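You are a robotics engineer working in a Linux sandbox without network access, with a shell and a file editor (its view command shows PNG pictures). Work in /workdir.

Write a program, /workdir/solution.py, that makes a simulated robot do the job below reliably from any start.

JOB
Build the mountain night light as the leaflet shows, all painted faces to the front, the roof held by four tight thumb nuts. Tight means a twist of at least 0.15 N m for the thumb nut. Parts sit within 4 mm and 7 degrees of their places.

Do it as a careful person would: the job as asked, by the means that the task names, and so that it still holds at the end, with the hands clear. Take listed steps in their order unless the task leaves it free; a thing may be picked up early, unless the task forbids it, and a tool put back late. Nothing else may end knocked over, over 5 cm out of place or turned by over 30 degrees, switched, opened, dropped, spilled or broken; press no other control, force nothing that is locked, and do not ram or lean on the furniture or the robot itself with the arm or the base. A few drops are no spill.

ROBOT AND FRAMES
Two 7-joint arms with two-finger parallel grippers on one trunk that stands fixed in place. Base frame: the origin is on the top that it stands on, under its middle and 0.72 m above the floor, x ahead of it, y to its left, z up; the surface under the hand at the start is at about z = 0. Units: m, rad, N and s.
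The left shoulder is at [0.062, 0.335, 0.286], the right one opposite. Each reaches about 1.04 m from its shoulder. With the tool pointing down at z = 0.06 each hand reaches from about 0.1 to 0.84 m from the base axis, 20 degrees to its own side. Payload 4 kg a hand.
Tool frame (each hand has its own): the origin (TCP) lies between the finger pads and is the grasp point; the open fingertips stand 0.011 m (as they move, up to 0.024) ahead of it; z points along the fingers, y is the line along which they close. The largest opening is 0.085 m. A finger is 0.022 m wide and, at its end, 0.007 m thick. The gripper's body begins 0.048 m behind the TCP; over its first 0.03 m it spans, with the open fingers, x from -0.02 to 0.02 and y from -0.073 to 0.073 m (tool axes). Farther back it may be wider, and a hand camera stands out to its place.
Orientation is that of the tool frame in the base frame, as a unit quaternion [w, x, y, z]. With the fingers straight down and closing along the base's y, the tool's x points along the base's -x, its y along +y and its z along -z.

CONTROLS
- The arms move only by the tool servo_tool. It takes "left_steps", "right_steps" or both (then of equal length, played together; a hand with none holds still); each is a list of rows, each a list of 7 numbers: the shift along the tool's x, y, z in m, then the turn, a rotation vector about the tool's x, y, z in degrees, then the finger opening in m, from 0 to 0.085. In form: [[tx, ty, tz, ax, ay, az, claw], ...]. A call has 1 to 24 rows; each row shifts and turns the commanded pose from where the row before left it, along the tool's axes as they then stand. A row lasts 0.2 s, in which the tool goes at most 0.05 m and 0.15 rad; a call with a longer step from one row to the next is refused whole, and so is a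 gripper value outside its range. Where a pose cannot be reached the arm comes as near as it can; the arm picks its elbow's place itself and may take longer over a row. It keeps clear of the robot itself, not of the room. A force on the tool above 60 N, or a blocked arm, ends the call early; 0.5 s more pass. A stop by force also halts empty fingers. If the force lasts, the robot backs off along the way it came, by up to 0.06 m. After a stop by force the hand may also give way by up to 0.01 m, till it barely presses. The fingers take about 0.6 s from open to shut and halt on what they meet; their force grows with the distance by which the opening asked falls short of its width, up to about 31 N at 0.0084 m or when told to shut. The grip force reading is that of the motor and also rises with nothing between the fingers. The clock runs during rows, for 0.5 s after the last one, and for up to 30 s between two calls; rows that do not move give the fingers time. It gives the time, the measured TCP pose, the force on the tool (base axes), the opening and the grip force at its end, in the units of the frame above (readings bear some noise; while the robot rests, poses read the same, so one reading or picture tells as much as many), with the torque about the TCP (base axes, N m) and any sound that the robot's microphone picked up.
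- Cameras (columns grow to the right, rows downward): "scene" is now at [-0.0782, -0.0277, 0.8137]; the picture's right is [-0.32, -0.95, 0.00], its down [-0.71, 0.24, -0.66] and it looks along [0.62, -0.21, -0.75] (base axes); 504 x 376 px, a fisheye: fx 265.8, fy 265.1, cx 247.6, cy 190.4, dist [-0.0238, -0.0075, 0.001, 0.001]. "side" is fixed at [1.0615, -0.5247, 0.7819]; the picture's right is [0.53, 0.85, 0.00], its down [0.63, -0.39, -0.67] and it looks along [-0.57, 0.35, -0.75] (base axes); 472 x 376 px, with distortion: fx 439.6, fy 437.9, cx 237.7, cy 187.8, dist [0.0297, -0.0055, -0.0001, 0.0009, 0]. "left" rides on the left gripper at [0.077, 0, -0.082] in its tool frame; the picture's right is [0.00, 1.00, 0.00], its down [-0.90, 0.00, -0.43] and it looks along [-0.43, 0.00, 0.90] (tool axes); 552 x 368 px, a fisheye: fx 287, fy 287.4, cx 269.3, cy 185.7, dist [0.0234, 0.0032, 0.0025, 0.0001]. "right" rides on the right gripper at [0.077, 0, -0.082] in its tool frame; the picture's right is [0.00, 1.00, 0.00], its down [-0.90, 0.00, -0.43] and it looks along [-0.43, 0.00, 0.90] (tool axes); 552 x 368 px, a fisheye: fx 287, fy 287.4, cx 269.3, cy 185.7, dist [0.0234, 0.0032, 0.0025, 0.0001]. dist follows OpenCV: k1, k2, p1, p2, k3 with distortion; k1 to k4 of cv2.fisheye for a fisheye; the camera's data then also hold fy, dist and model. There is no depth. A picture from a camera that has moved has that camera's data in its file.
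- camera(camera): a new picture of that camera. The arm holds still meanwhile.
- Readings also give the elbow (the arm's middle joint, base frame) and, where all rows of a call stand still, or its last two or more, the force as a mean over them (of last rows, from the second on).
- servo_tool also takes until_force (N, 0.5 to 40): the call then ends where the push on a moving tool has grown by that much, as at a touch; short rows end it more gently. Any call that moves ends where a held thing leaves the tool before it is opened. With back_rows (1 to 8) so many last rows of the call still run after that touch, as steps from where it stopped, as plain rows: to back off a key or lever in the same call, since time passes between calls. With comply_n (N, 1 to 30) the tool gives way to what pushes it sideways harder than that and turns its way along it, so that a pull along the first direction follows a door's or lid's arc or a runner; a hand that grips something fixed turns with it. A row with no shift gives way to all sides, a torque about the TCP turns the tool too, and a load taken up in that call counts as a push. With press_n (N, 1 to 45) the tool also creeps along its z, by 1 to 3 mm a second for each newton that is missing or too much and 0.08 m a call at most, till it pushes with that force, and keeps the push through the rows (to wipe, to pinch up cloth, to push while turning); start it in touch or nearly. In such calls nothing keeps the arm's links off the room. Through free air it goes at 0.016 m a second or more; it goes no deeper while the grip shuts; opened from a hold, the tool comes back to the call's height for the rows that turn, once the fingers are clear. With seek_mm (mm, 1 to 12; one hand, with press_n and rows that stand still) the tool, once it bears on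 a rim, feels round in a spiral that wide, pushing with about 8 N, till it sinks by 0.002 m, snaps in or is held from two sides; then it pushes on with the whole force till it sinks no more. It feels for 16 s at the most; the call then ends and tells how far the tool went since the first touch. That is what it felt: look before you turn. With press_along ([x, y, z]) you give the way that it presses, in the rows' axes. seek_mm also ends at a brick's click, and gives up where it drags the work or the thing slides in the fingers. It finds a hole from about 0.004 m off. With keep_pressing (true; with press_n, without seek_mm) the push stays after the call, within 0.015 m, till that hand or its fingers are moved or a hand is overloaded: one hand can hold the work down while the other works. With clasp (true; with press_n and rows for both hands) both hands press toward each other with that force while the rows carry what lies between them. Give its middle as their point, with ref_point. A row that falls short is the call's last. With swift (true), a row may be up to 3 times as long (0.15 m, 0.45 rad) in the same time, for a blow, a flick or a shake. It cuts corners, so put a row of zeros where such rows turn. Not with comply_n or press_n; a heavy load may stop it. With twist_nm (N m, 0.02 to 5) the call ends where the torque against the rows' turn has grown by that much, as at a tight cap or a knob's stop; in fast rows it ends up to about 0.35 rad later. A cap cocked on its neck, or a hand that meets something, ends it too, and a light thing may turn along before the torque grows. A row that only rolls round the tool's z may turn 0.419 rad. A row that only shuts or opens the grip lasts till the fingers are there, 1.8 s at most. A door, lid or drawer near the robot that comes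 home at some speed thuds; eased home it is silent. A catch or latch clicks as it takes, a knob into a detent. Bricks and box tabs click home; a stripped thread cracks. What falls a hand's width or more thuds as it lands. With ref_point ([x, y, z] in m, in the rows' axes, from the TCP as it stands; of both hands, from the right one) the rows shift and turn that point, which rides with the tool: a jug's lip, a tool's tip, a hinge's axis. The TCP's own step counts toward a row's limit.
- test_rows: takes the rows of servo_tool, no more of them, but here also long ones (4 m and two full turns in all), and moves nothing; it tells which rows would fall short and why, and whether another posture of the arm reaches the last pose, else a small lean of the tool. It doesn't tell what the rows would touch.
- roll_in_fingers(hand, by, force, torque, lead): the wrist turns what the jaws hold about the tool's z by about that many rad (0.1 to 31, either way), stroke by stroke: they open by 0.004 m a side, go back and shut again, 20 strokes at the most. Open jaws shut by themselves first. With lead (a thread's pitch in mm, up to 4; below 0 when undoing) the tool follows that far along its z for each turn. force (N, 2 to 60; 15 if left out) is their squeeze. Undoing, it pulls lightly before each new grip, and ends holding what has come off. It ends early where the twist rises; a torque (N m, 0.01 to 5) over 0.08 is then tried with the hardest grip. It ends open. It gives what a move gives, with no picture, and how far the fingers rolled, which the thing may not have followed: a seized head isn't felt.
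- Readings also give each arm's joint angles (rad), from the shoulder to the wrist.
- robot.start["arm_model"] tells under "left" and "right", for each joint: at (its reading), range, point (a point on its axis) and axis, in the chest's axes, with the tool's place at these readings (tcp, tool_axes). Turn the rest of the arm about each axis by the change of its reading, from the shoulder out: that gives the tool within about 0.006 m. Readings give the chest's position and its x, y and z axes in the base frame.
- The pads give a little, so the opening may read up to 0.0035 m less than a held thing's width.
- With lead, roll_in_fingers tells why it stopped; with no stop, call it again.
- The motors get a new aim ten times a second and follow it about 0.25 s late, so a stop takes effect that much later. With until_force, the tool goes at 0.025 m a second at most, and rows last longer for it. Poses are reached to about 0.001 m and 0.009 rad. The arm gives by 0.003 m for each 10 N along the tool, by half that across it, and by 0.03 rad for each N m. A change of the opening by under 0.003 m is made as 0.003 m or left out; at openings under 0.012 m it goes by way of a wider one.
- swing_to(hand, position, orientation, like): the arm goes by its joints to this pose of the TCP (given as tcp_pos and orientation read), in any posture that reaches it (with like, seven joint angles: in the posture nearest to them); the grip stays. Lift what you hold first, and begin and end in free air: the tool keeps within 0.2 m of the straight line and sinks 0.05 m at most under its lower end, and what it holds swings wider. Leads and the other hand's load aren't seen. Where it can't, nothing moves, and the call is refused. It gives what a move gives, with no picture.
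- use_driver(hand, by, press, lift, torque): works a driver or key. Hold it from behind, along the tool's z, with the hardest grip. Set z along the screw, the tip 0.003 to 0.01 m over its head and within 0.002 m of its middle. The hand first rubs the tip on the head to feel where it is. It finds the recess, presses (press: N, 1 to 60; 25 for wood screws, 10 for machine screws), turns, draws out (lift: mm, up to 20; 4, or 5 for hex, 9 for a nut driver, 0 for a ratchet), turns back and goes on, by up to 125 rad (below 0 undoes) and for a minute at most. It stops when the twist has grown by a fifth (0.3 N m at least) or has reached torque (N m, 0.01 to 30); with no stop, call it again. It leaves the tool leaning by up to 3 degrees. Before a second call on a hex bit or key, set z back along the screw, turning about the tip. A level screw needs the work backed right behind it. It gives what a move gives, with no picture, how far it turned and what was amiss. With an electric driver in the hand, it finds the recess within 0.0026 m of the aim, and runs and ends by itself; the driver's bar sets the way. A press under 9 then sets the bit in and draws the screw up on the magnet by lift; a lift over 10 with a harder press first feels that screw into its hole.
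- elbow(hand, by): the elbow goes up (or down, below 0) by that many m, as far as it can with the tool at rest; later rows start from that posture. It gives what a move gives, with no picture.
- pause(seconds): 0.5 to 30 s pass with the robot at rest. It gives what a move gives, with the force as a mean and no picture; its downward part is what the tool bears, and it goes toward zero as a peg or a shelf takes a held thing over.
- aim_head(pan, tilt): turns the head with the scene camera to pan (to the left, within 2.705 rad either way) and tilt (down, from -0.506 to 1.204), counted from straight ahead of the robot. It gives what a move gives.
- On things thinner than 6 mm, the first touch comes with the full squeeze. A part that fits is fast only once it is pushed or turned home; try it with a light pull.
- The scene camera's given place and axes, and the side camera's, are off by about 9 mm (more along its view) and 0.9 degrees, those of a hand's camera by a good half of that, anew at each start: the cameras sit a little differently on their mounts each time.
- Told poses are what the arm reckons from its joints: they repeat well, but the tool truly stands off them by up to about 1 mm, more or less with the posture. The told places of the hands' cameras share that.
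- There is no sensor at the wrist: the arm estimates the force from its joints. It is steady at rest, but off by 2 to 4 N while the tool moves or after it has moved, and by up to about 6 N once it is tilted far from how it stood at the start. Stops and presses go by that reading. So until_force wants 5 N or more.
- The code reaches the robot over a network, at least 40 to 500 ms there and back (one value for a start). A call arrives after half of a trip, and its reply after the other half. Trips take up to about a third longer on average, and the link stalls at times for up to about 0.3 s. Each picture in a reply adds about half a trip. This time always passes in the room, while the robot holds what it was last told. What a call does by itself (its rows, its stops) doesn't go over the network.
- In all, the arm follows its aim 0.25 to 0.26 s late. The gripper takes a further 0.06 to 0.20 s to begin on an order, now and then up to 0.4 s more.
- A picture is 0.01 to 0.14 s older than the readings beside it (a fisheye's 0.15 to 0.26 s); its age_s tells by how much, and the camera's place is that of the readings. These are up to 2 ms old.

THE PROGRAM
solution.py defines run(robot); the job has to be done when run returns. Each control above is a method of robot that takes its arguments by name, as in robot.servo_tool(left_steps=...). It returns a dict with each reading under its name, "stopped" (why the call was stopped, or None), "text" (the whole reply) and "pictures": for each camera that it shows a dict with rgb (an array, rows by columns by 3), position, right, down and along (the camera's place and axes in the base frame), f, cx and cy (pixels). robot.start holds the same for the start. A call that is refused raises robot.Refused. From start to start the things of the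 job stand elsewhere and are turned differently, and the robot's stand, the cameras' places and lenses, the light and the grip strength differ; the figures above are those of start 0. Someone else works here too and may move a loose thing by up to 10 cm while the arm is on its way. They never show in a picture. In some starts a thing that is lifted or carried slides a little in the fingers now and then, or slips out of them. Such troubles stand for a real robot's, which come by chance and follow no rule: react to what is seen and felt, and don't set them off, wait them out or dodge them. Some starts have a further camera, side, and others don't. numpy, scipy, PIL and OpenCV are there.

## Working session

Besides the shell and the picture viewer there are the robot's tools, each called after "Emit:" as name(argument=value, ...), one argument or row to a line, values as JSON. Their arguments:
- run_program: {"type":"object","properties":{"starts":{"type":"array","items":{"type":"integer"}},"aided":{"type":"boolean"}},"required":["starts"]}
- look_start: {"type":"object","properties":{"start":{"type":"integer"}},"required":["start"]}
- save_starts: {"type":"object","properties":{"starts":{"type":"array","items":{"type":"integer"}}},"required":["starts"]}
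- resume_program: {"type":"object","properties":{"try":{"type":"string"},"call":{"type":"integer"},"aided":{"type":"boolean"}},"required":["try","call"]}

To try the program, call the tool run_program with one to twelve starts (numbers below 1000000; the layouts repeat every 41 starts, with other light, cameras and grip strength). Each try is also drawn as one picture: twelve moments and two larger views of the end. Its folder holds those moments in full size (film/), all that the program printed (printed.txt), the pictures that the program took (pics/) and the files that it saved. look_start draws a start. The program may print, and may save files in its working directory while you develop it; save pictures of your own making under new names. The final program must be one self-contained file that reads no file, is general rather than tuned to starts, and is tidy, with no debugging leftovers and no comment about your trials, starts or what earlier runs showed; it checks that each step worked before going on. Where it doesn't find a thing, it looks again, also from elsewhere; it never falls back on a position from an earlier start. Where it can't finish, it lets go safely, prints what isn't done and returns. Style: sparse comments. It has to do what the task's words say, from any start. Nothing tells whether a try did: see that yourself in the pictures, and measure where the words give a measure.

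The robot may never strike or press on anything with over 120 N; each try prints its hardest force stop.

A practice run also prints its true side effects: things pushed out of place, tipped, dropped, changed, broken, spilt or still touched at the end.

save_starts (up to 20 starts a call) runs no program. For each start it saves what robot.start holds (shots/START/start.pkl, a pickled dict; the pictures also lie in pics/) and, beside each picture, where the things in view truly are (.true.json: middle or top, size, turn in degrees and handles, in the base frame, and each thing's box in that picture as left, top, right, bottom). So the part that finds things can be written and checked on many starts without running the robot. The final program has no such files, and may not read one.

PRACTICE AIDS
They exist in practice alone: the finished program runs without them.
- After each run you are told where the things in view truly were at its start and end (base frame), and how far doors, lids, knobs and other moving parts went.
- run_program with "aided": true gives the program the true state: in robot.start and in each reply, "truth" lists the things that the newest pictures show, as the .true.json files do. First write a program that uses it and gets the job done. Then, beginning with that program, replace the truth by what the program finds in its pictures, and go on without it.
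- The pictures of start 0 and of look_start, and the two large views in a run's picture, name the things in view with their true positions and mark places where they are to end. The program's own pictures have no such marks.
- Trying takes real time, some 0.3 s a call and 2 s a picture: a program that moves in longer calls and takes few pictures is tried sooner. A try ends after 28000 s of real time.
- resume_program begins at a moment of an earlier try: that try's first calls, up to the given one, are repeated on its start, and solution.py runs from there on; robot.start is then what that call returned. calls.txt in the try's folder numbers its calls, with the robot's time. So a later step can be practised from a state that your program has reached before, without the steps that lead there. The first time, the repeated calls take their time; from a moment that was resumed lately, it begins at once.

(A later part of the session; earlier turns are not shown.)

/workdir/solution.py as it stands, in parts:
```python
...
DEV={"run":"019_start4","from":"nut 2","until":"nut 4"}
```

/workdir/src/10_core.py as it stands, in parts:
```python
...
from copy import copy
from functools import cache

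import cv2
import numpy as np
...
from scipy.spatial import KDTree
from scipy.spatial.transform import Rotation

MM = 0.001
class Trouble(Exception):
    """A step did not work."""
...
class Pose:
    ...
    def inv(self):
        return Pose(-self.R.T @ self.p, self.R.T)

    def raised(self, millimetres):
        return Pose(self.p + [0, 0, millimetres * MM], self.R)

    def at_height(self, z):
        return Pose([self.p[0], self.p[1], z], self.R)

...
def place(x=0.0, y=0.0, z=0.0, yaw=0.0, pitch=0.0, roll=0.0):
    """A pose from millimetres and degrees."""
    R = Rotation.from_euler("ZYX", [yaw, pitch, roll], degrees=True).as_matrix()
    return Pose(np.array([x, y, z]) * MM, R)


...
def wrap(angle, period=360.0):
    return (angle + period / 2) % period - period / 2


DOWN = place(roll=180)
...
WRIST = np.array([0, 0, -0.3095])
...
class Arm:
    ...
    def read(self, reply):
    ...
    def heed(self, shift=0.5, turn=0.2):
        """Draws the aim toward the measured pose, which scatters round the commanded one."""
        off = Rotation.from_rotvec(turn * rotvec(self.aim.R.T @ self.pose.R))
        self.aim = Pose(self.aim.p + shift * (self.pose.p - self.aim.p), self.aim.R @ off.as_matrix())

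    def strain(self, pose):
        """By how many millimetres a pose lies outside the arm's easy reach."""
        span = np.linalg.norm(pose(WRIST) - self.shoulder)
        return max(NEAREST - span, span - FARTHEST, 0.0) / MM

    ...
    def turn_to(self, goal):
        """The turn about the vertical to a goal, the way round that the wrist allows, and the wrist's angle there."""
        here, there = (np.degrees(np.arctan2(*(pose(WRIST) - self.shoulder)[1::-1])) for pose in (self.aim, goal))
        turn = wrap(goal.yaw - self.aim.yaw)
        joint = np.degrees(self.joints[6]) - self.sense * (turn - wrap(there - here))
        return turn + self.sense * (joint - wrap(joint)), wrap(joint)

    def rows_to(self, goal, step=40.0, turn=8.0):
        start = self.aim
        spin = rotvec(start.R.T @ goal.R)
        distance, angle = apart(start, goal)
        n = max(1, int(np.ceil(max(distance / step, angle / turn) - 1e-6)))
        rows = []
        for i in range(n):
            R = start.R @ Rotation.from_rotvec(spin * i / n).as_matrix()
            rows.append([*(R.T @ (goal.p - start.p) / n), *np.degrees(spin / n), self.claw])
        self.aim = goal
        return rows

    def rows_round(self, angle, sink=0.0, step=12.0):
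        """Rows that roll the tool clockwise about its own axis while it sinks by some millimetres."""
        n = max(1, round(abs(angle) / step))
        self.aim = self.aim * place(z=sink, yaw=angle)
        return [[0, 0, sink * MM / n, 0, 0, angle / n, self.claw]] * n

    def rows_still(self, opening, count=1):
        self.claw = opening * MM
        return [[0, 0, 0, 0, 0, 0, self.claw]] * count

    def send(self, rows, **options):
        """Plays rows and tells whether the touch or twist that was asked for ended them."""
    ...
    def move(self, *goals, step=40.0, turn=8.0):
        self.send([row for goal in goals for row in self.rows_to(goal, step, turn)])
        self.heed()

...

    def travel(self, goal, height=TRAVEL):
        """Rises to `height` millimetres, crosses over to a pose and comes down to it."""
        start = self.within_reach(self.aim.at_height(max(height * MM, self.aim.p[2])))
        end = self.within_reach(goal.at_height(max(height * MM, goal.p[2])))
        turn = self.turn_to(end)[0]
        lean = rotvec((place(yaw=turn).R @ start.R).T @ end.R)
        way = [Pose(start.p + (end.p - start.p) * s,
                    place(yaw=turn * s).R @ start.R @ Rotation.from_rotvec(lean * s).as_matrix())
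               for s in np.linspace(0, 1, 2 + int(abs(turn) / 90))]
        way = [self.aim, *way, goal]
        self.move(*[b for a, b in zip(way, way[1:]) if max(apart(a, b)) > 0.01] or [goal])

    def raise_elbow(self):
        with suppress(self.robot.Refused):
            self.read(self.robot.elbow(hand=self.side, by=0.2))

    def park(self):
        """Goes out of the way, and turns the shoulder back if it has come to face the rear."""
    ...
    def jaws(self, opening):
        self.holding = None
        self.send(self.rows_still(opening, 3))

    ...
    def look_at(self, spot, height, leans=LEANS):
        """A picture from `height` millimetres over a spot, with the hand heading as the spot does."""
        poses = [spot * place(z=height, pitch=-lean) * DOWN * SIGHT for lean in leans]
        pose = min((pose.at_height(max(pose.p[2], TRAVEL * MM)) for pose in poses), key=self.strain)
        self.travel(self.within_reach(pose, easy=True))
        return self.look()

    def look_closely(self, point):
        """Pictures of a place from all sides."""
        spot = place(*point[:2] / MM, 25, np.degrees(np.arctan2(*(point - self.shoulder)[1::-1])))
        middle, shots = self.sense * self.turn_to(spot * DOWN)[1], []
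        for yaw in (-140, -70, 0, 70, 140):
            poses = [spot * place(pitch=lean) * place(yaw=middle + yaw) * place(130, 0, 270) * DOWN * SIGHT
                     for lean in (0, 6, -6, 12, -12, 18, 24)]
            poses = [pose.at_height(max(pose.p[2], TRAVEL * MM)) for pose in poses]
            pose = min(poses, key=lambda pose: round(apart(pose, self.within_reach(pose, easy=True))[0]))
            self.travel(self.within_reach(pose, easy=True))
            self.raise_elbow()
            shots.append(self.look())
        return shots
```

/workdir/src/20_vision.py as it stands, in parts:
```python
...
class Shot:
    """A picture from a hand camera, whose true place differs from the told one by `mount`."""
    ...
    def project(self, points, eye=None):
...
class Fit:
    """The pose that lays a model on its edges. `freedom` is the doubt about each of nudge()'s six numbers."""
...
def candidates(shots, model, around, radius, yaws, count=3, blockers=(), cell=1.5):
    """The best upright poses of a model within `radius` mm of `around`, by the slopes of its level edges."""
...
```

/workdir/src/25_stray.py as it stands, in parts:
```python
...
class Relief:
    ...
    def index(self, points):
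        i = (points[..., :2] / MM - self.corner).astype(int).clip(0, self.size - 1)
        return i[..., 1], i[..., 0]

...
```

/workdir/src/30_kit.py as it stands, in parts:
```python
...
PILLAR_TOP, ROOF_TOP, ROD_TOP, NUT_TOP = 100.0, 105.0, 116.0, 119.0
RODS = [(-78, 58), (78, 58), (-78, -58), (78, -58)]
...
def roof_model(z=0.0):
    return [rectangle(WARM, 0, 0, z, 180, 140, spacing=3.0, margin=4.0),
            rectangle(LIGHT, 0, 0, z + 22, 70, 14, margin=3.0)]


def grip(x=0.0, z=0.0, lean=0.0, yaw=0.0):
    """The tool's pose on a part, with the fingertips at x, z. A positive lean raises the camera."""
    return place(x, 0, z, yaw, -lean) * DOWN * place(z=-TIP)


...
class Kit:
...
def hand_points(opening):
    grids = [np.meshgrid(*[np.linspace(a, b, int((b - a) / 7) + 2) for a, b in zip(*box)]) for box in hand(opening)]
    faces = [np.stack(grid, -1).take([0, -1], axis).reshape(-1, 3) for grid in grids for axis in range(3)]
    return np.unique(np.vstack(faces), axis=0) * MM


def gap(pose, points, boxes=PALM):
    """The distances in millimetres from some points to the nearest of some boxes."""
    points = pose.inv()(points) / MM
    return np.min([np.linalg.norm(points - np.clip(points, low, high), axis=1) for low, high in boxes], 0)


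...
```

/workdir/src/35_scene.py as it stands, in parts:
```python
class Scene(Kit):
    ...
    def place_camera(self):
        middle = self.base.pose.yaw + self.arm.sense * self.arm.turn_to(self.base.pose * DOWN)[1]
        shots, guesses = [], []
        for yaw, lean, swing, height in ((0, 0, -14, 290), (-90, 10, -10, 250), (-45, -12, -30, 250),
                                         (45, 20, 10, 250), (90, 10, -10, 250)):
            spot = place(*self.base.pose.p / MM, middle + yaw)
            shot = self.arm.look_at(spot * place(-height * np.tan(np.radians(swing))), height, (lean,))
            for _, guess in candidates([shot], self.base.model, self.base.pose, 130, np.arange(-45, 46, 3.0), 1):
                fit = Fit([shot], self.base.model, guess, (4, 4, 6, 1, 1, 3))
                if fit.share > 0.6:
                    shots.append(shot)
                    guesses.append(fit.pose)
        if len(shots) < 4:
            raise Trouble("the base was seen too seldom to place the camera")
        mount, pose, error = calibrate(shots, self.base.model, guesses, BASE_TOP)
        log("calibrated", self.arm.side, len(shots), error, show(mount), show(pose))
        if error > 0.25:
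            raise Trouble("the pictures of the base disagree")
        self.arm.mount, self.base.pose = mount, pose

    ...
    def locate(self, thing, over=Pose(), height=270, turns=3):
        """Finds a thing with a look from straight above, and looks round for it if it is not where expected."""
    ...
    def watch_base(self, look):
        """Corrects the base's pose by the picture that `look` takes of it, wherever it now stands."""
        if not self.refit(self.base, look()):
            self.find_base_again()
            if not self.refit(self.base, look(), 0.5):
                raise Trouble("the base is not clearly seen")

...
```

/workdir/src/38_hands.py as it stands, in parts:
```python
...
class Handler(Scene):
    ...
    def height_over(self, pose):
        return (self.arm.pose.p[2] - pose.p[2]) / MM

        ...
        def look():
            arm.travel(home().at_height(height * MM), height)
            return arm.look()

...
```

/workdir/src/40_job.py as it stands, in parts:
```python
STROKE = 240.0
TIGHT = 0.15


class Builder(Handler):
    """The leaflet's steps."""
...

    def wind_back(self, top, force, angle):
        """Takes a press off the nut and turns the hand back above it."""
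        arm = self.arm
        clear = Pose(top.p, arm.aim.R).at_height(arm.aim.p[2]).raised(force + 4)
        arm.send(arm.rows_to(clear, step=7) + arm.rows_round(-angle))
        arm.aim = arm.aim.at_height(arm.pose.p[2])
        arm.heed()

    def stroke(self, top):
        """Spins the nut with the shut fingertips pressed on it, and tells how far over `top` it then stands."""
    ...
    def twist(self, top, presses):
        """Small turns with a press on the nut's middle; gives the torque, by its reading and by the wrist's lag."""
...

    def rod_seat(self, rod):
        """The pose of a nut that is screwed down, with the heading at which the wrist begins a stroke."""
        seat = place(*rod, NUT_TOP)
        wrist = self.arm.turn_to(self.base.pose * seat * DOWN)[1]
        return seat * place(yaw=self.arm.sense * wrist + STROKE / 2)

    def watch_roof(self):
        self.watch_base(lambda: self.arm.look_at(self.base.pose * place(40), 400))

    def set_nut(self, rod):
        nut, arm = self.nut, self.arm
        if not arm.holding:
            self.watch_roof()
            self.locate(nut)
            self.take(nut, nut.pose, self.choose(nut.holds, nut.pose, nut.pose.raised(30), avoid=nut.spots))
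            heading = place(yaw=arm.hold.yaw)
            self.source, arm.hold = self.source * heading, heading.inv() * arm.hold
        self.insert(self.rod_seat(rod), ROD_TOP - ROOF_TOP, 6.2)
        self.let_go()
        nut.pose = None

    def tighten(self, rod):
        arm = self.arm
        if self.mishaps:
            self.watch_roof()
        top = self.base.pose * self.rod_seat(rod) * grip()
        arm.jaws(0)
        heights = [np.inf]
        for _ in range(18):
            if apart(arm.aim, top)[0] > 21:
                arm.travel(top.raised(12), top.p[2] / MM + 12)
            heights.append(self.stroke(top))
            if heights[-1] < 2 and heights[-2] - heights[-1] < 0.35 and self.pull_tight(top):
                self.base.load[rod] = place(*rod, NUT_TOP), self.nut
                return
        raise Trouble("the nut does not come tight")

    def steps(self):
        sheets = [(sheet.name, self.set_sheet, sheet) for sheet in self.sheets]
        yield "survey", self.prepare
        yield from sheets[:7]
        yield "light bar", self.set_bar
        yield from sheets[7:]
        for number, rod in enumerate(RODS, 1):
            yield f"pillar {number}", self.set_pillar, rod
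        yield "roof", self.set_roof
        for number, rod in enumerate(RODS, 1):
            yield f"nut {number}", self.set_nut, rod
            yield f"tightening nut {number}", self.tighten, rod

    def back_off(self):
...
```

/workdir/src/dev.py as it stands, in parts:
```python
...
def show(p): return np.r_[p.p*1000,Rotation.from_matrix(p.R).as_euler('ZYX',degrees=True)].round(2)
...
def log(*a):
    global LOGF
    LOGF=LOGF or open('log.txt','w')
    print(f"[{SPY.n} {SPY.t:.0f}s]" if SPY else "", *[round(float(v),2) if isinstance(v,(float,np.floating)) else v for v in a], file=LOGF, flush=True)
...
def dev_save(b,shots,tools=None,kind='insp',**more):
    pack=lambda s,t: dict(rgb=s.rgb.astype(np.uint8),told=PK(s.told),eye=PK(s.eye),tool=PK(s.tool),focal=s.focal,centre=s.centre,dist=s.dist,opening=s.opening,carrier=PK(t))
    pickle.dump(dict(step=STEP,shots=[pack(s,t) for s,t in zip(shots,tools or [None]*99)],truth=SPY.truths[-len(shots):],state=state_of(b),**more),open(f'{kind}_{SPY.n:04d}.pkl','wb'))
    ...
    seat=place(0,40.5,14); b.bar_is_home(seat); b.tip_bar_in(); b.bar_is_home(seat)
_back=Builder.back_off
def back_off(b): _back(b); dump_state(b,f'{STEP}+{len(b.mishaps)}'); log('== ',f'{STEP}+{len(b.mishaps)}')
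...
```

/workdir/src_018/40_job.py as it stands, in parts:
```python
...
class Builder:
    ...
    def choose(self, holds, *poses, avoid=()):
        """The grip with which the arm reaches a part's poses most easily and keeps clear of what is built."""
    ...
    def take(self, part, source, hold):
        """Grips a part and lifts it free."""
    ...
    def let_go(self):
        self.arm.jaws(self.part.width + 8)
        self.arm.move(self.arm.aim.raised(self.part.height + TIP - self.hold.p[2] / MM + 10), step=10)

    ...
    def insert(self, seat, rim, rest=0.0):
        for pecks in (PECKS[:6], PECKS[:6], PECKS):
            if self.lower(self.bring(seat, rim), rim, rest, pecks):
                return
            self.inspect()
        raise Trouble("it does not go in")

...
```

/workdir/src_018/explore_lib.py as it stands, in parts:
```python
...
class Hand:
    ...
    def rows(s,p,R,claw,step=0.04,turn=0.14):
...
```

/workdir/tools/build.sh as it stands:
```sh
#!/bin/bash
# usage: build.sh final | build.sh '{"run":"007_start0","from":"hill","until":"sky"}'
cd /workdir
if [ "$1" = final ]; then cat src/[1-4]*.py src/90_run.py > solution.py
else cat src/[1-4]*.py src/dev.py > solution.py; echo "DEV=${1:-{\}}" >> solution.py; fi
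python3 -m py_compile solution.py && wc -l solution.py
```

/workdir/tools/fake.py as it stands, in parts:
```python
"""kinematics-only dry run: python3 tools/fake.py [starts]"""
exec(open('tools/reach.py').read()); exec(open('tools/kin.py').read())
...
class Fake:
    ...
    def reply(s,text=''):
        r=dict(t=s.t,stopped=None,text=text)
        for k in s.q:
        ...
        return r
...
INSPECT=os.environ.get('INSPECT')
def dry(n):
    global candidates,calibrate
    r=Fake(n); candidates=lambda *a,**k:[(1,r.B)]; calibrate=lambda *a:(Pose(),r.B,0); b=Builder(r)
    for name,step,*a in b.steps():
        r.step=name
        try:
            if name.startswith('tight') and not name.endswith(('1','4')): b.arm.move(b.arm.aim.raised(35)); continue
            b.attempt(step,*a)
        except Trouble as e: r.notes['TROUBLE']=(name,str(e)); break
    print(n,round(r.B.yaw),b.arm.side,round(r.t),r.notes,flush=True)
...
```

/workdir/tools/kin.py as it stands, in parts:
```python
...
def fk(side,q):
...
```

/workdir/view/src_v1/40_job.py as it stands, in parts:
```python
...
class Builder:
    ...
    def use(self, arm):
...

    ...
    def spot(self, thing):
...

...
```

View /tmp/a.png

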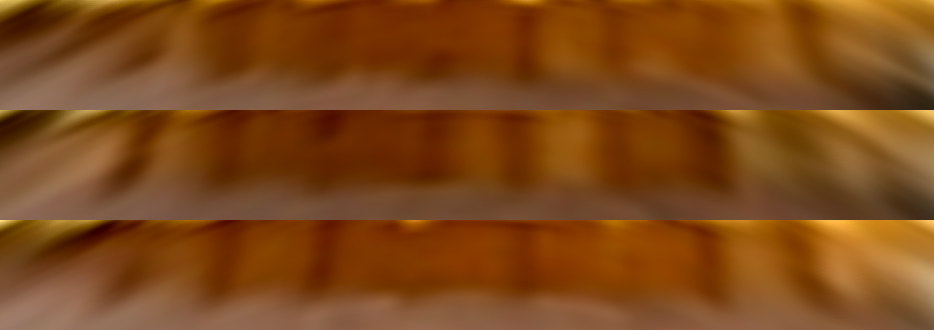

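```bash
cd /workdir
python3 - <<'E'
s=open('src/dev.py').read()
b=s.index('_back=Builder.back_off')
s=s[:b]+'''def nut_probe(b):
    arm=b.arm; rod=RODS[DEV.get('rod',1)]; b.set_nut(rod); top=b.base.pose*b.rod_seat(rod)*grip(); shots=[]; tags=[]; arm.jaws(0)
    view=b.base.pose*place(*rod,NUT_TOP)*grip()
    def pic(tag):
        arm.claw=.06; arm.move(view.at_height(arm.aim.p[2]),view.raised(8)); shots.append(arm.look()); arm.move(view.raised(8)*place(-90,0,-60)); shots.append(arm.look()); tags.append(tag)
        arm.claw=0; arm.move(view.raised(8)); arm.move(view.raised(2))
    while b.stroke(top)>0.9: pass
    pic('free')
    for i in range(3):
        arm.move(top.raised(3)); arm.send(arm.rows_still(0,3)+arm.rows_round(STROKE),press_n=8); log('8N',b.height_over(top),arm.force); b.wind_back(top,8,STROKE)
        if i: pic('8 long')
    for seq in ([8,15,15,15,15],[15,22,22,22,22],[15,15,30,30,30,30],[15,15,30,38,38,38,38],[15,15,30,45,45,45,45],[15,15,30]+[45]*8):
        b.twist(view,seq); b.wind_back(view,seq[-1],5*len(seq)); pic(seq[-1])
    for n in (5,5,12):
        arm.jaws(32); arm.move(view.raised(-9),step=4); arm.jaws(0); log('grip',arm.squeeze); b.twist(view,[0]*n); arm.jaws(32); arm.move(arm.aim.raised(20)); pic(f'side {n}')
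    dev_save(b,shots,kind='nut',tags=tags,rod=rod)
'''+s[b:]
open('src/dev.py','w').write(s)
E
cat > tools/knurl.py <<'E'
exec(open('tools/vt.py').read())
def unpack(k):
    R=k['told'][1]; s=Shot(dict(rgb=k['rgb'],position=k['told'][0],right=R[:,0],down=R[:,1],along=R[:,2],f=k['focal'][0],fy=k['focal'][1],cx=k['centre'][0],cy=k['centre'][1],dist=k['dist']),Pose(),Pose(*k['tool']),k['opening']); s.eye=Pose(*k['eye']); return s
d=pickle.load(open(glob.glob(f'runs/{sys.argv[1]}/nut_*.pkl')[0],'rb')); S=[unpack(k) for k in d['shots']]; B=Pose(*d['state']['things']['base'][0]); K=Kit(); rows=[]
for tag,s,w in zip(d['tags'],S[::2],S[1::2]):
    M=roof_model(ROOF_TOP); g=candidates([w],M,B,25,np.arange(-12,12,1.),1)[0][1]; r=Fit([w,s],M,g,(2,2,0,0,0,2)); B=r.pose
    g=candidates([s],K.nut.model,B*place(*d['rod'],118.6),6,[0.],1,cell=.5)[0][1]
    f=Fit([s],K.nut.model,g,(1,1,0,0,0,0)); P=f.pose; aa=np.radians(np.arange(-55,55,.15))
    a=aa+np.radians(B.yaw); z=np.arange(-1,-9,-.2)
    pts=np.stack(np.broadcast_arrays(11.9*np.cos(a)[None],11.9*np.sin(a)[None],z[:,None]),-1)*MM+P.p
    im=cv2.remap(s.rgb,s.project(pts).astype(np.float32),None,cv2.INTER_CUBIC); rows.append(im)
    prof=im[8:32,:,0].mean(0); prof=(prof-cv2.GaussianBlur(prof[None],(0,0),60)[0])*np.hanning(len(prof)); c=(prof*np.exp(24j*aa)).sum()
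    print(tag,'base',show(B)[[0,1,3]],round(r.share,2),'knurl',round(abs(c)),round(np.degrees(np.angle(c))/24,1))
cv2.imwrite('/tmp/a.png',np.clip((np.vstack(rows)-20)*2.2,0,255)[...,::-1].astype(np.uint8))
E
tools/build.sh '{"run":"019_start4","from":"nut 2","alone":"nut_probe"}'
```

```text
1619 solution.py
```

Emit:
resume_program(
  try="019_start4",
  call=365,
  aided=true,
)

```text
start 4: the program ran to its end; ended at 1020 s after 229 calls; force stops 0; side effects: none; picture: runs/023_start4/film.png
truly, at the start (base frame, m): night light base middle [0.469, -0.137, 0.079], turned 3.0 degrees; title plate middle [0.236, -0.27, 0.022], turned 3.0 degrees; tent figure middle [0.476, -0.264, 0.029], turned 3.0 degrees; pine figure middle [0.418, -0.267, 0.035], turned 3.0 degrees; cabin figure middle [0.536, -0.26, 0.03], turned 3.0 degrees; forest panel middle [0.234, -0.234, 0.037], turned 3.0 degrees; hill panel middle [0.232, -0.197, 0.042], turned 3.0 degrees; mountain panel middle [0.23, -0.16, 0.054], turned 3.0 degrees; sky panel middle [0.228, -0.123, 0.063], turned 3.0 degrees; side screen middle [0.225, -0.084, 0.063], turned 3.0 degrees; side screen middle [0.223, -0.045, 0.063], turned 3.0 degrees; light bar middle [0.462, -0.022, 0.021], turned 3.0 degrees; night light roof middle [0.685, -0.067, 0.034], turned 3.0 degrees; corner pillar middle [0.622, -0.185, 0.058], turned 3.0 degrees; corner pillar middle [0.67, -0.182, 0.058], turned 3.0 degrees; corner pillar middle [0.718, -0.179, 0.058], turned 3.0 degrees
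truly, at the end (base frame, m): night light base middle [0.477, -0.128, 0.079], turned -17.0 degrees; title plate middle [0.237, -0.27, 0.022], turned 3.0 degrees; tent figure middle [0.477, -0.264, 0.029], turned 3.0 degrees; pine figure middle [0.419, -0.267, 0.035], turned 3.0 degrees; cabin figure middle [0.537, -0.26, 0.03], turned 3.0 degrees; forest panel middle [0.235, -0.233, 0.037], turned 3.0 degrees; hill panel middle [0.233, -0.197, 0.042], turned 3.0 degrees; mountain panel middle [0.484, -0.107, 0.068], turned -17.0 degrees; sky panel middle [0.228, -0.123, 0.063], turned 3.0 degrees; side screen middle [0.226, -0.084, 0.063], turned 3.0 degrees; side screen middle [0.224, -0.045, 0.063], turned 3.0 degrees; light bar middle [0.489, -0.09, 0.035], turned -17.0 degrees; night light roof middle [0.477, -0.129, 0.147], turned -17.0 degrees; corner pillar middle [0.535, -0.206, 0.084], turned -14.0 degrees; corner pillar middle [0.419, -0.051, 0.084], turned -17.0 degrees; corner pillar middle [0.568, -0.095, 0.084], turned -16.0 degrees
```

```bash
cd /workdir && python3 tools/knurl.py 023_start4; grep -E "8N|grip|stroke|TROUB|GAVE" runs/023_start4/log.txt | tr -s ' ' | tail -9; grep "turn" runs/023_start4/log.txt | tr -d '[]' | awk '{printf "%s:%s/%s ", $4, $(NF-1), $NF}'
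```

```text
free base [ 482.88 -139.77   -5.96] 0.66 knurl 563 -3.3
8 long base [ 482.89 -139.51   -6.  ] 0.71 knurl 509 2.2
8 long base [ 482.95 -139.88   -6.05] 0.67 knurl 679 3.7
15 base [ 482.92 -139.44   -6.01] 0.71 knurl 773 0.8
22 base [ 483.03 -139.4    -6.01] 0.72 knurl 804 0.5
30 base [ 483.03 -138.61   -6.46] 0.67 knurl 920 -1.6
38 base [ 481.02 -135.12   -8.8 ] 0.75 knurl 474 -0.5
45 base [ 478.27 -129.68  -12.45] 0.69 knurl 38 -0.4
45 base [ 476.93 -125.79  -14.82] 0.68 knurl 613 0.7
side 5 base [ 477.01 -126.73  -15.48] 0.65 knurl 275 1.7
side 5 base [ 477.19 -126.53  -15.48] 0.74 knurl 266 -6.8
side 12 base [ 477.52 -128.75  -16.92] 0.71 knurl 428 -1.4
[400 733s] stroke [ 1.94 -0.19 2.27] [-2.3 -2.6 15. ] 0.18 -0.07 0.0
[402 746s] stroke [1.74 0.21 1.57] [-5.1 -3.3 17.8] 0.28 -0.07 0.0
[404 759s] stroke [ 1.74 -0.29 0.87] [-0.9 -2.8 14.8] 0.24 0.04 0.0
[415 787s] 8N 0.17 [-1.4 -0.1 8.5]
[418 800s] 8N -0.43 [-0.8 -1.1 7.4]
[429 828s] 8N -0.43 [ 0.3 -1.3 7.5]
[536 956s] grip 21.8
[554 976s] grip 22.0
[572 996s] grip 22.3
8:0.22/-0.11 15:0.2/0.23 15:0.35/0.08 15:0.37/-0.01 15:0.38/-0.05 15:0.09/0.2 22:0.21/0.08 22:0.21/0.08 22:0.27/0.07 22:0.34/0.02 15:-0.03/-0.02 15:0.11/0.17 30:0.12/0.25 30:0.31/0.24 30:0.35/0.2 30:0.33/0.03 15:0.29/0.12 15:0.34/0. 30:0.37/0.08 38:0.4/0.08 38:0.51/0.18 38:0.53/0.25 38:0.4/0.11 15:0.28/0.14 15:0.32/0.09 30:0.27/0.17 45:0.17/0.24 45:0.33/0.2 45:0.42/0.34 45:0.5/0.36 15:0.33/-0.09 15:0.22/0.02 30:0.35/0.02 45:0.31/0.16 45:0.63/-0.04 45:0.48/0.17 45:0.51/0.05 45:0.48/0.09 45:0.43/-0. 45:0.46/0.29 45:0.35/0.14 0:0.26/0.14 0:0.21/0.1 0:0.3/0.25 0:0.38/0.24 0:0.28/0.2 0:0.5/0.11 0:0.55/-0.01 0:0.59/0.22 0:0.6/0.21 0:0.52/0.01 0:0.26/0.3 0:0.32/0.32 0:0.32/0.25 0:0.47/0.17 0:0.47/0.28 0:0.4/0.27 0:0.32/0.13 0:0.35/0.2 0:0.35/0.35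 0:0.27/0.13 0:0.3/0.08 0:0.28/0.19 
```

```bash
cd /workdir
python3 tools/knurl.py 023_start4 >/dev/null
```

```text
(no output)
```

View /tmp/a.png

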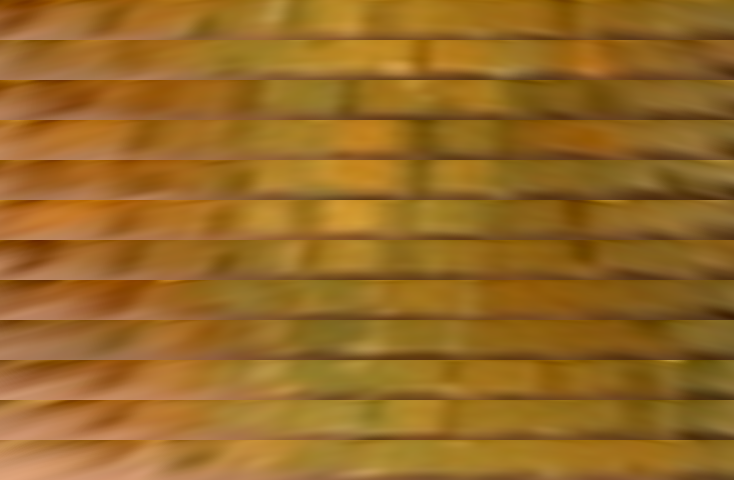

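```bash
cd /workdir && python3 - <<'E'
s=open('tools/knurl.py').read()
a=s.index("    f=Fit([s],K.nut")
s=s[:a]+'''    f=Fit([s],K.nut.model,g,(1,1,0,0,0,0)); P=f.pose; aa=np.radians(np.arange(0,360,.4))
    a=aa+np.radians(B.yaw); rr=np.arange(9.5,13.5,.1)[:,None]
    pts=np.stack([rr*np.cos(a),rr*np.sin(a),0*rr*a],-1)*MM+P.p
    im=cv2.remap(s.rgb,s.project(pts).astype(np.float32),None,cv2.INTER_CUBIC); rows.append(im)
    prof=im[8:34,:,1].mean(0); prof=prof-cv2.GaussianBlur(prof[None],(0,0),20)[0]; c=prof*np.exp(24j*aa); parts=[c[abs(wrap(np.degrees(aa)-m))<45].sum() for m in (0,90,180,270)]
    print(tag,'base',show(B)[[0,1,3]],'knurl',[(round(abs(c)),float(round(np.degrees(np.angle(c))/24,1))) for c in [sum(parts)]+parts])
cv2.imwrite('/tmp/a.png',np.vstack(rows)[...,::-1].clip(0,255).astype(np.uint8))
'''
open('tools/knurl.py','w').write(s)
E
python3 tools/knurl.py 023_start4
```

```text
free base [ 482.88 -139.77   -5.96] knurl [(2395, 2.0), (739, 2.2), (671, 2.8), (492, 2.2), (594, 0.9)]
8 long base [ 482.89 -139.51   -6.  ] knurl [(2981, 6.2), (940, 6.1), (870, 7.3), (545, 5.9), (740, 5.6)]
8 long base [ 482.95 -139.88   -6.05] knurl [(2496, -5.6), (749, -5.4), (749, -4.3), (465, -6.1), (756, -6.9)]
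15 base [ 482.92 -139.44   -6.01] knurl [(2815, -6.5), (878, -7.0), (708, -5.5), (464, -6.8), (851, -6.6)]
22 base [ 483.03 -139.4    -6.01] knurl [(2999, 7.2), (785, 6.9), (1021, -7.2), (408, 6.9), (830, 6.9)]
30 base [ 483.03 -138.61   -6.46] knurl [(3449, 4.8), (1087, 4.6), (807, 5.9), (644, 4.9), (1046, 4.1)]
38 base [ 481.02 -135.12   -8.8 ] knurl [(2710, 4.2), (661, 4.5), (458, 4.7), (842, 4.1), (772, 3.8)]
45 base [ 478.27 -129.68  -12.45] knurl [(2636, 2.3), (978, 2.3), (523, 3.3), (569, 2.7), (661, 1.4)]
45 base [ 476.93 -125.79  -14.82] knurl [(2517, 0.4), (705, 0.7), (679, 1.6), (551, 0.4), (824, -1.0)]
side 5 base [ 477.01 -126.73  -15.48] knurl [(3027, -0.5), (760, 0.0), (889, 0.1), (578, -0.9), (900, -1.2)]
side 5 base [ 477.19 -126.53  -15.48] knurl [(3570, -1.1), (884, -0.9), (1132, -0.1), (550, -1.7), (1195, -1.9)]
side 12 base [ 477.52 -128.75  -16.92] knurl [(3007, -1.8), (861, -1.0), (542, -0.7), (963, -2.2), (865, -3.0)]
```

View /tmp/a.png

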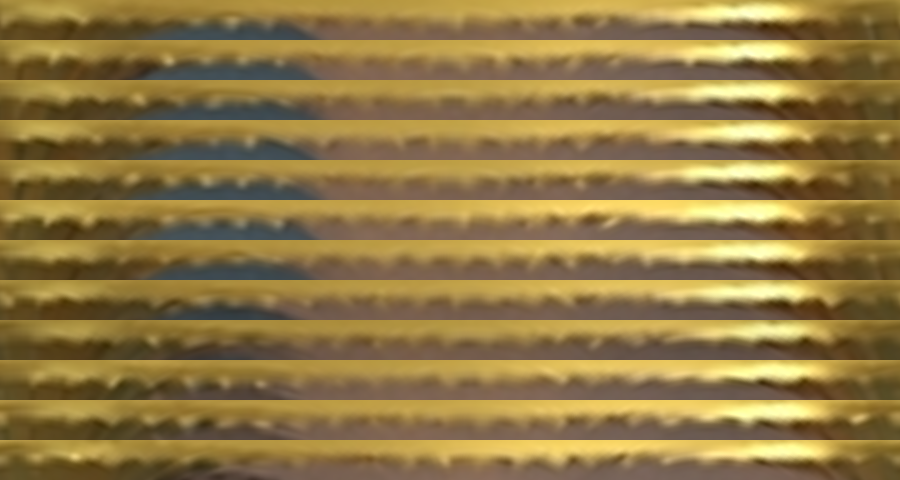

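```bash
cd /workdir && python3 - <<'E'
s=open('src/40_job.py').read()
a=s.index('    def wind_back'); b=s.index('    def steps(self)')
s=s[:a]+'''    def rod_seat(self, rod):
        """The pose of a nut that is screwed down, with the heading at which the wrist begins a stroke."""
        seat = place(*rod, NUT_TOP)
        return seat * place(yaw=self.arm.slack(self.base.pose * seat) + STROKE / 2)

    def watch_roof(self):
        self.watch_base(lambda: self.arm.look_at(self.base.pose * place(40), 400))

    def set_nut(self, rod):
        nut, arm = self.nut, self.arm
        if not arm.holding:
            self.watch_roof()
            self.locate(nut)
            self.take(nut, nut.pose, self.choose(nut.holds, nut.pose, nut.pose.raised(30), avoid=nut.spots))
            heading = place(yaw=arm.hold.yaw)
            self.source, arm.hold = self.source * heading, heading.inv() * arm.hold
        self.insert(self.rod_seat(rod), ROD_TOP - ROOF_TOP, 6.2)
        self.let_go()
        nut.pose = None
        self.base.load[rod] = place(*rod, NUT_TOP), nut

    def stroke(self, top):
        """Spins a nut with the shut fingertips pressed on it, and tells how far over `top` it then stands."""
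        arm = self.arm
        arm.send(arm.rows_to(top.at_height(arm.aim.p[2])) + arm.rows_still(0, 3) + arm.rows_round(STROKE), press_n=LIGHTLY)
        height, astray = self.height_over(top), np.hypot(*(arm.pose.p - top.p)[:2]) / MM
        log("  stroke", (arm.pose.p - top.p) / MM, arm.force, arm.twist)
        arm.ease_off(top, LIGHTLY, -STROKE)
        if not -3 < height < 9 or astray > 8:
            raise Trouble("the fingers missed the nut")
        return height

    def screw_down(self, rod):
        if self.mishaps:
            self.watch_roof()
        top, heights = self.base.pose * self.rod_seat(rod) * grip(), [np.inf]
        self.arm.claw = 0.0
        self.arm.travel(top.raised(12), top.p[2] / MM + 12)
        for _ in range(18):
            heights.append(self.stroke(top))
            if heights[-1] < 1.5 and heights[-2] - heights[-1] < 0.25:
                return
        raise Trouble("the nut does not run down its rod")

    def plan_tightening(self, rod):
        """The arm that turns a nut, its pose on the base, and the other's pose that holds the roof down."""
        base, options = self.base.pose, []
        for arm, helper in ((self.arm, self.idle), (self.idle, self.arm)):
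            nut = place(*rod, NUT_TOP)
            starts = [nut * grip(yaw=arm.slack(base * nut) + yaw) for yaw in (40, 85, -5, -50)]
            for y, yaw in product((-25, 25), range(0, 360, 15)):
                press = place(-62 * np.sign(rod[0]), y, ROOF_TOP) * grip(0, 4, 30, yaw)
                wrist, other = (base * starts[0])(WRIST), (base * press)(WRIST)
                between = cdist(np.linspace(arm.shoulder, wrist)[:, :2], np.linspace(helper.shoulder, other)[:, :2]).min()
                cost = (5 * (arm.strain(base * starts[0]) + helper.strain((base * press).raised(40)))
                        + abs(helper.turn_to(base * press)[1]) / 10 - min(between / MM, 230) / 2 + 5 * (arm is self.idle))
                for start in starts:
                    room = min(gap(start * place(yaw=turn), press(hand_points(0)[::3])).min() for turn in (0, 40, 80))
                    options.append((cost - 2 * min(room, 40), arm, start, press))
        log("  plan", min(options, key=lambda option: option[0])[0])
        return min(options, key=lambda option: option[0])[1:]

    def twist(self, top, presses):
        """Small turns with a press on the nut's middle; gives the torque against the last ones."""
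        arm, torques, unloaded = self.arm, [], self.arm.force
        for press in presses:
            shift = 0.5 * (top.p - arm.pose.p) + 0.3 * MM * (arm.force - unloaded)
            goal = Pose(shift * [1, 1, 0] * bool(press)) * arm.aim * place(yaw=5)
            arm.send(arm.rows_to(goal, turn=2), **({"press_n": press} if press else {}))
            torques.append(arm.twist)
            log("    turn", press, (arm.pose.p - top.p) / MM, arm.force, arm.twist, wrap(arm.pose.yaw - arm.aim.yaw) / 1.5)
        return np.mean(torques[-7:])

    def hold_down(self, rod):
        arm, start, press = self.plan_tightening(rod)
        self.use(arm)
        self.watch_roof()
        helper, top, press = self.idle, self.base.pose * start, self.base.pose * press
        arm.claw = helper.claw = 0.0
        arm.travel(top.raised(4))
        arm.raise_elbow()
        helper.travel(press.raised(8), 330)
        helper.send(helper.rows_still(0, 10), press_n=LIGHTLY, press_along=(-press.R[2]).tolist(), keep_pressing=True)
        log("  held", helper.side, (helper.pose.p - press.p) / MM, helper.force)
        return top, press

    def tighten(self, rod):
        top, press = self.hold_down(rod)
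        self.twist(top, [15, 15, 30] + [45] * 11)
        self.arm.ease_off(top, 45)
        self.idle.ease_off(press, LIGHTLY)
        self.idle.park()

'''+s[b:]
s=s.replace('''            yield f"tightening nut {number}", self.tighten, rod
''','''            yield f"screwing down nut {number}", self.screw_down, rod
        for number, rod in enumerate(RODS, 1):
            yield f"tightening nut {number}", self.tighten, rod
''')
s=s.replace("TIGHT = 0.15","TIGHT = 0.15\nLIGHTLY = 11")
open('src/40_job.py','w').write(s)
s=open('src/10_core.py').read()
s=s.replace("from functools import cache\n","from functools import cache\nfrom itertools import product\n").replace("from scipy.spatial.transform","from scipy.spatial.distance import cdist\nfrom scipy.spatial.transform")
s=s.replace('''    def rows_to(self''','''    def slack(self, spot):
        """The heading over a spot at which the wrist is in the middle of its range."""
        return self.sense * self.turn_to(spot * DOWN)[1]

    def rows_to(self''')
s=s.replace("middle, shots = self.sense * self.turn_to(spot * DOWN)[1], []","middle, shots = self.slack(spot), []")
s=s.replace('''    def travel(self''','''    def ease_off(self, spot, force, roll=0.0):
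        """Ends a press on a spot, for which the commanded pose has sunk by up to a millimetre a newton."""
        clear = Pose(spot.p, self.aim.R).at_height(self.aim.p[2]).raised(force + 4)
        self.send(self.rows_to(clear, step=7) + self.rows_round(roll))
        self.aim = self.aim.at_height(self.pose.p[2])
        self.heed()

    def travel(self''')
open('src/10_core.py','w').write(s)
s=open('src/35_scene.py').read()
s=s.replace("self.arm.sense * self.arm.turn_to(self.base.pose * DOWN)[1]","self.arm.slack(self.base.pose)")
open('src/35_scene.py','w').write(s)
s=open('src/dev.py').read()
a=s.index('def nut_probe'); b=s.index('_back=Builder.back_off')
s=s[:a]+'''def nut_probe(b):
    P=lambda f,n=6:[11,15]+[30]*(f>30)+[f]*n
    for rod,seqs in ((RODS[1],(6,6,P(45),P(45),6)),(RODS[2],(P(22),P(33),P(45),P(45),6,6))):
        b.use(b.worker); b.set_nut(rod); b.mishaps=[]; b.screw_down(rod); top,press=b.hold_down(rod); arm=b.arm; shots=[]; tags=[]
        def pic(tag):
            arm.claw=.06; arm.move(top.at_height(arm.aim.p[2]),top.raised(8)); shots.extend([arm.look()]*2); tags.append(tag); log('pic',tag,arm.reply[b.idle.side+'_wrist_force'])
            arm.claw=0; arm.move(top.raised(8)*place(yaw=-25)); arm.move(top.raised(3)*place(yaw=-25)); b.twist(top,[0]*5)
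        pic('down')
        for seq in seqs:
            if seq==6: arm.jaws(32); arm.move(top.raised(-9),step=4); arm.jaws(0); log('grip',arm.squeeze); b.twist(top,[0]*seq); arm.jaws(32); arm.move(arm.aim.raised(20)); pic('side')
            else: b.twist(top,seq); arm.ease_off(top,seq[-1]); pic(seq[-1])
        dev_save(b,shots,kind='nut',tags=tags,rod=rod); b.idle.ease_off(press,11); b.idle.park()
'''+s[b:]
open('src/dev.py','w').write(s)
s=open('tools/fake.py').read()
s=s.replace("if name.startswith('tight') and not name.endswith(('1','4')): b.arm.move(b.arm.aim.raised(35)); continue\n            ","")
s=s.replace("def dry(n):","""_hd=Builder.hold_down
def hd(b,rod):
    top,press=_hd(b,rod); r=b.arm.robot; P=[np.vstack([np.linspace(u,v,12) for u,v in zip(Q,Q[1:])]) for Q in (np.vstack([fk(k,r.q[k])[3],fk(k,r.q[k])[0]])[1:] for k in r.q)]
    r.notes.setdefault('hold',[]).append((b.arm.side[0],round(cdist(P[0][:-12],P[1][:-12]).min()/MM),round(min(gap(top*place(yaw=t),press(hand_points(0))).min() for t in (-25,0,40,80))))); return top,press
Builder.hold_down=hd
Builder.stroke=lambda b,top,f=Builder.stroke:(b.arm.move(top),f(b,top))[1]
def dry(n):""")
open('tools/fake.py','w').write(s)
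s=open('tools/knurl.py').read()
s=s.replace("glob.glob(f'runs/{sys.argv[1]}/nut_*.pkl')[0]","sorted(glob.glob(f'runs/{sys.argv[1]}/nut_*.pkl'))[int(sys.argv[2])]").replace("g=candidates([w],M,B,25,np.arange(-12,12,1.),1)[0][1]; r=Fit([w,s],M,g,","r=Fit([s],M[:1],B,")
open('tools/knurl.py','w').write(s)
E
tools/build.sh '{"run":"019_start4","from":"nut 2","alone":"nut_probe"}'; nproc; for n in 0 3 4 8 11 19 ; do python3 tools/fake.py $n & done 2>&1 | cut -c1-420; wait
```

```text
1649 solution.py
2
3 40 left 921 {'jump': (17, 'pillar 2'), 'swivel': (66, 'survey'), 'j6': (111, 'tightening nut 1'), '-j6': (-10, 'tightening nut 4'), '-j2': (4, 'tightening nut 4'), 'hold': [('r', 202, 31), ('l', 231, 54), ('r', 204, 29), ('l', 229, 45)], 'flip': ('right', 'tightening nut 2')}
8 50 left 922 {'jump': (15, 'nut 2'), 'swivel': (68, 'survey'), 'j6': (115, 'survey'), '-j6': (-10, 'tightening nut 4'), '-j2': (7, 'tightening nut 4'), 'hold': [('r', 202, 32), ('l', 222, 41), ('r', 219, 47), ('l', 246, 60)], 'flip': ('right', 'tightening nut 2')}
11 46 left 923 {'jump': (16, 'nut 2'), 'swivel': (72, 'survey'), 'j6': (111, 'tightening nut 1'), '-j6': (-6, 'tightening nut 2'), '-j2': (10, 'tightening nut 4'), 'flip': ('left', 'tightening nut 1'), 'hold': [('r', 202, 27), ('l', 231, 44), ('r', 219, 46), ('l', 246, 60)]}
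19 2 right 975 {'jump': (49, 'title plate'), 'swivel': (39, 'pillar 1'), 'j6': (113, 'survey'), '-j6': (-3, 'tightening nut 2'), '-j2': (15, 'tightening nut 2'), 'flip': ('left', 'survey'), 'hold': [('l', 204, 30), ('l', 227, 42), ('r', 204, 46), ('r', 246, 60)]}
4 3 right 977 {'jump': (20, 'pillar 3'), 'swivel': (34, 'survey'), 'j6': (113, 'tightening nut 3'), '-j6': (-4, 'tightening nut 2'), '-j2': (12, 'tightening nut 2'), 'flip': ('right', 'title plate'), 'hold': [('l', 204, 29), ('l', 227, 42), ('r', 204, 32), ('r', 240, 58)]}
0 3 right 973 {'jump': (43, 'title plate'), 'swivel': (33, 'pillar 1'), 'j6': (112, 'tightening nut 3'), '-j6': (-4, 'tightening nut 2'), '-j2': (12, 'mountain'), 'flip': ('right', 'hill'), 'hold': [('l', 204, 29), ('l', 245, 60), ('r', 204, 46), ('r', 246, 60)]}
```

Emit:
resume_program(
  try="019_start4",
  call=365,
  aided=true,
)

```text
start 4: the program ran to its end; ended at 906 s after 116 calls; force stops 0; side effects: none; picture: runs/024_start4/film.png
truly, at the start (base frame, m): night light base middle [0.469, -0.137, 0.079], turned 3.0 degrees; title plate middle [0.236, -0.27, 0.022], turned 3.0 degrees; tent figure middle [0.476, -0.264, 0.029], turned 3.0 degrees; pine figure middle [0.418, -0.267, 0.035], turned 3.0 degrees; cabin figure middle [0.536, -0.26, 0.03], turned 3.0 degrees; forest panel middle [0.234, -0.234, 0.037], turned 3.0 degrees; hill panel middle [0.232, -0.197, 0.042], turned 3.0 degrees; mountain panel middle [0.23, -0.16, 0.054], turned 3.0 degrees; sky panel middle [0.228, -0.123, 0.063], turned 3.0 degrees; side screen middle [0.225, -0.084, 0.063], turned 3.0 degrees; side screen middle [0.223, -0.045, 0.063], turned 3.0 degrees; light bar middle [0.462, -0.022, 0.021], turned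 3.0 degrees; night light roof middle [0.685, -0.067, 0.034], turned 3.0 degrees; corner pillar middle [0.622, -0.185, 0.058], turned 3.0 degrees; corner pillar middle [0.67, -0.182, 0.058], turned 3.0 degrees; corner pillar middle [0.718, -0.179, 0.058], turned 3.0 degrees
truly, at the end (base frame, m): night light base middle [0.484, -0.14, 0.079], turned -5.0 degrees; title plate middle [0.237, -0.271, 0.022], turned 3.0 degrees; tent figure middle [0.477, -0.264, 0.029], turned 3.0 degrees; pine figure middle [0.419, -0.267, 0.035], turned 3.0 degrees; cabin figure middle [0.537, -0.26, 0.03], turned 3.0 degrees; forest panel middle [0.235, -0.234, 0.037], turned 3.0 degrees; hill panel middle [0.233, -0.197, 0.042], turned 3.0 degrees; mountain panel middle [0.486, -0.118, 0.068], turned -6.0 degrees; sky panel middle [0.229, -0.123, 0.063], turned 3.0 degrees; side screen middle [0.226, -0.084, 0.063], turned 3.0 degrees; side screen middle [0.224, -0.045, 0.063], turned 3.0 degrees; light bar middle [0.488, -0.1, 0.035], turned -5.0 degrees; night light roof middle [0.484, -0.14, 0.148], turned -5.0 degrees; corner pillar middle [0.556, -0.205, 0.084], turned -3.0 degrees; corner pillar middle [0.411, -0.075, 0.084], turned -6.0 degrees; corner pillar middle [0.566, -0.09, 0.084], turned -4.0 degrees
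GAVE UP nut 2 stopped in row 3 (left hand): the arm was blocked (hand on something outside); the commanded pose is now the measured one
```

```bash
cd /workdir && python3 tools/knurl.py 024_start4 0 | cut -c1-70; python3 tools/knurl.py 024_start4 1 | cut -c1-70; grep -E "held|grip |pic|plan|TROUB|GAVE|rror|entry" runs/024_start4/log.txt | tr -s ' '; grep -E "turn|pic" runs/024_start4/log.txt | tr -d '[]' | awk '{if ($3=="pic") print ""; else printf "%s:%s/%s ", $4, $(NF-1), $NF}'
```

```text
[387 670s] entry (0, 0) 5 [0.83 0.07 5.77] [-1.4 -0.2 3.4]
[410 801s] plan -189.71
[420 826s] held right [-0.86 -0.14 1.22] [-4.8 -2.4 12.3]
[423 828s] pic down [-4.2, -2.0, 10.2]
[433 842s] grip 21.9
[444 855s] pic side [-3.9, -1.9, 10.0]
[454 868s] grip 21.6
[465 879s] pic side [-3.6, -2.1, 11.8]
[479 896s] GAVE UP stopped in row 3 (left hand): the arm was blocked (hand on something outside); the commanded pose is now the measured one

0:0.01/-0.02 0:-0.06/0.02 0:-0.04/-0.12 0:-0.03/-0.01 0:-0.04/0.11 0:0.05/0.05 0:0.07/0.14 0:0.13/0.35 0:0.25/0.23 0:0.11/0.05 0:0.01/-0.0 
0:-0.01/-0.02 0:0.03/0.19 0:-0.03/-0.06 0:-0.04/-0.01 0:-0.06/0.0 0:0.16/0.0 0:0.04/0.16 0:0.24/0.13 0:0.21/0.25 0:0.11/0.08 0:0.16/-0.06 
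0:0.03/-0.04 0:-0.1/-0.03 0:-0.22/-0.07 0:-0.03/-0.02 0:0.0/-0.07 11:0.06/-0.06 15:0.05/0.1 30:0.05/0.07 45:0.1/0.09 45:0.16/0.09 45:0.26/0.13 Traceback (most recent call last):
  File "/workdir/tools/knurl.py", line 4, in <module>
    d=pickle.load(open(sorted(glob.glob(f'runs/{sys.argv[1]}/nut_*.pkl'))[int(sys.argv[2])],'rb')); S=[unpack(k) for k in d['shots']]; B=Pose(*d['state']['things']['base'][0]); K=Kit(); rows=[]
                       ~~~~~~~~~~~~~~~~~~~~~~~~~~~~~~~~~~~~~~~~~~~~~~~~~~^^^^^^^^^^^^^^^^^^
IndexError: list index out of range
Traceback (most recent call last):
  File "/workdir/tools/knurl.py", line 4, in <module>
    d=pickle.load(open(sorted(glob.glob(f'runs/{sys.argv[1]}/nut_*.pkl'))[int(sys.argv[2])],'rb')); S=[unpack(k) for k in d['shots']]; B=Pose(*d['state']['things']['base'][0]); K=Kit(); rows=[]
                       ~~~~~~~~~~~~~~~~~~~~~~~~~~~~~~~~~~~~~~~~~~~~~~~~~~^^^^^^^^^^^^^^^^^^
IndexError: list index out of range
```

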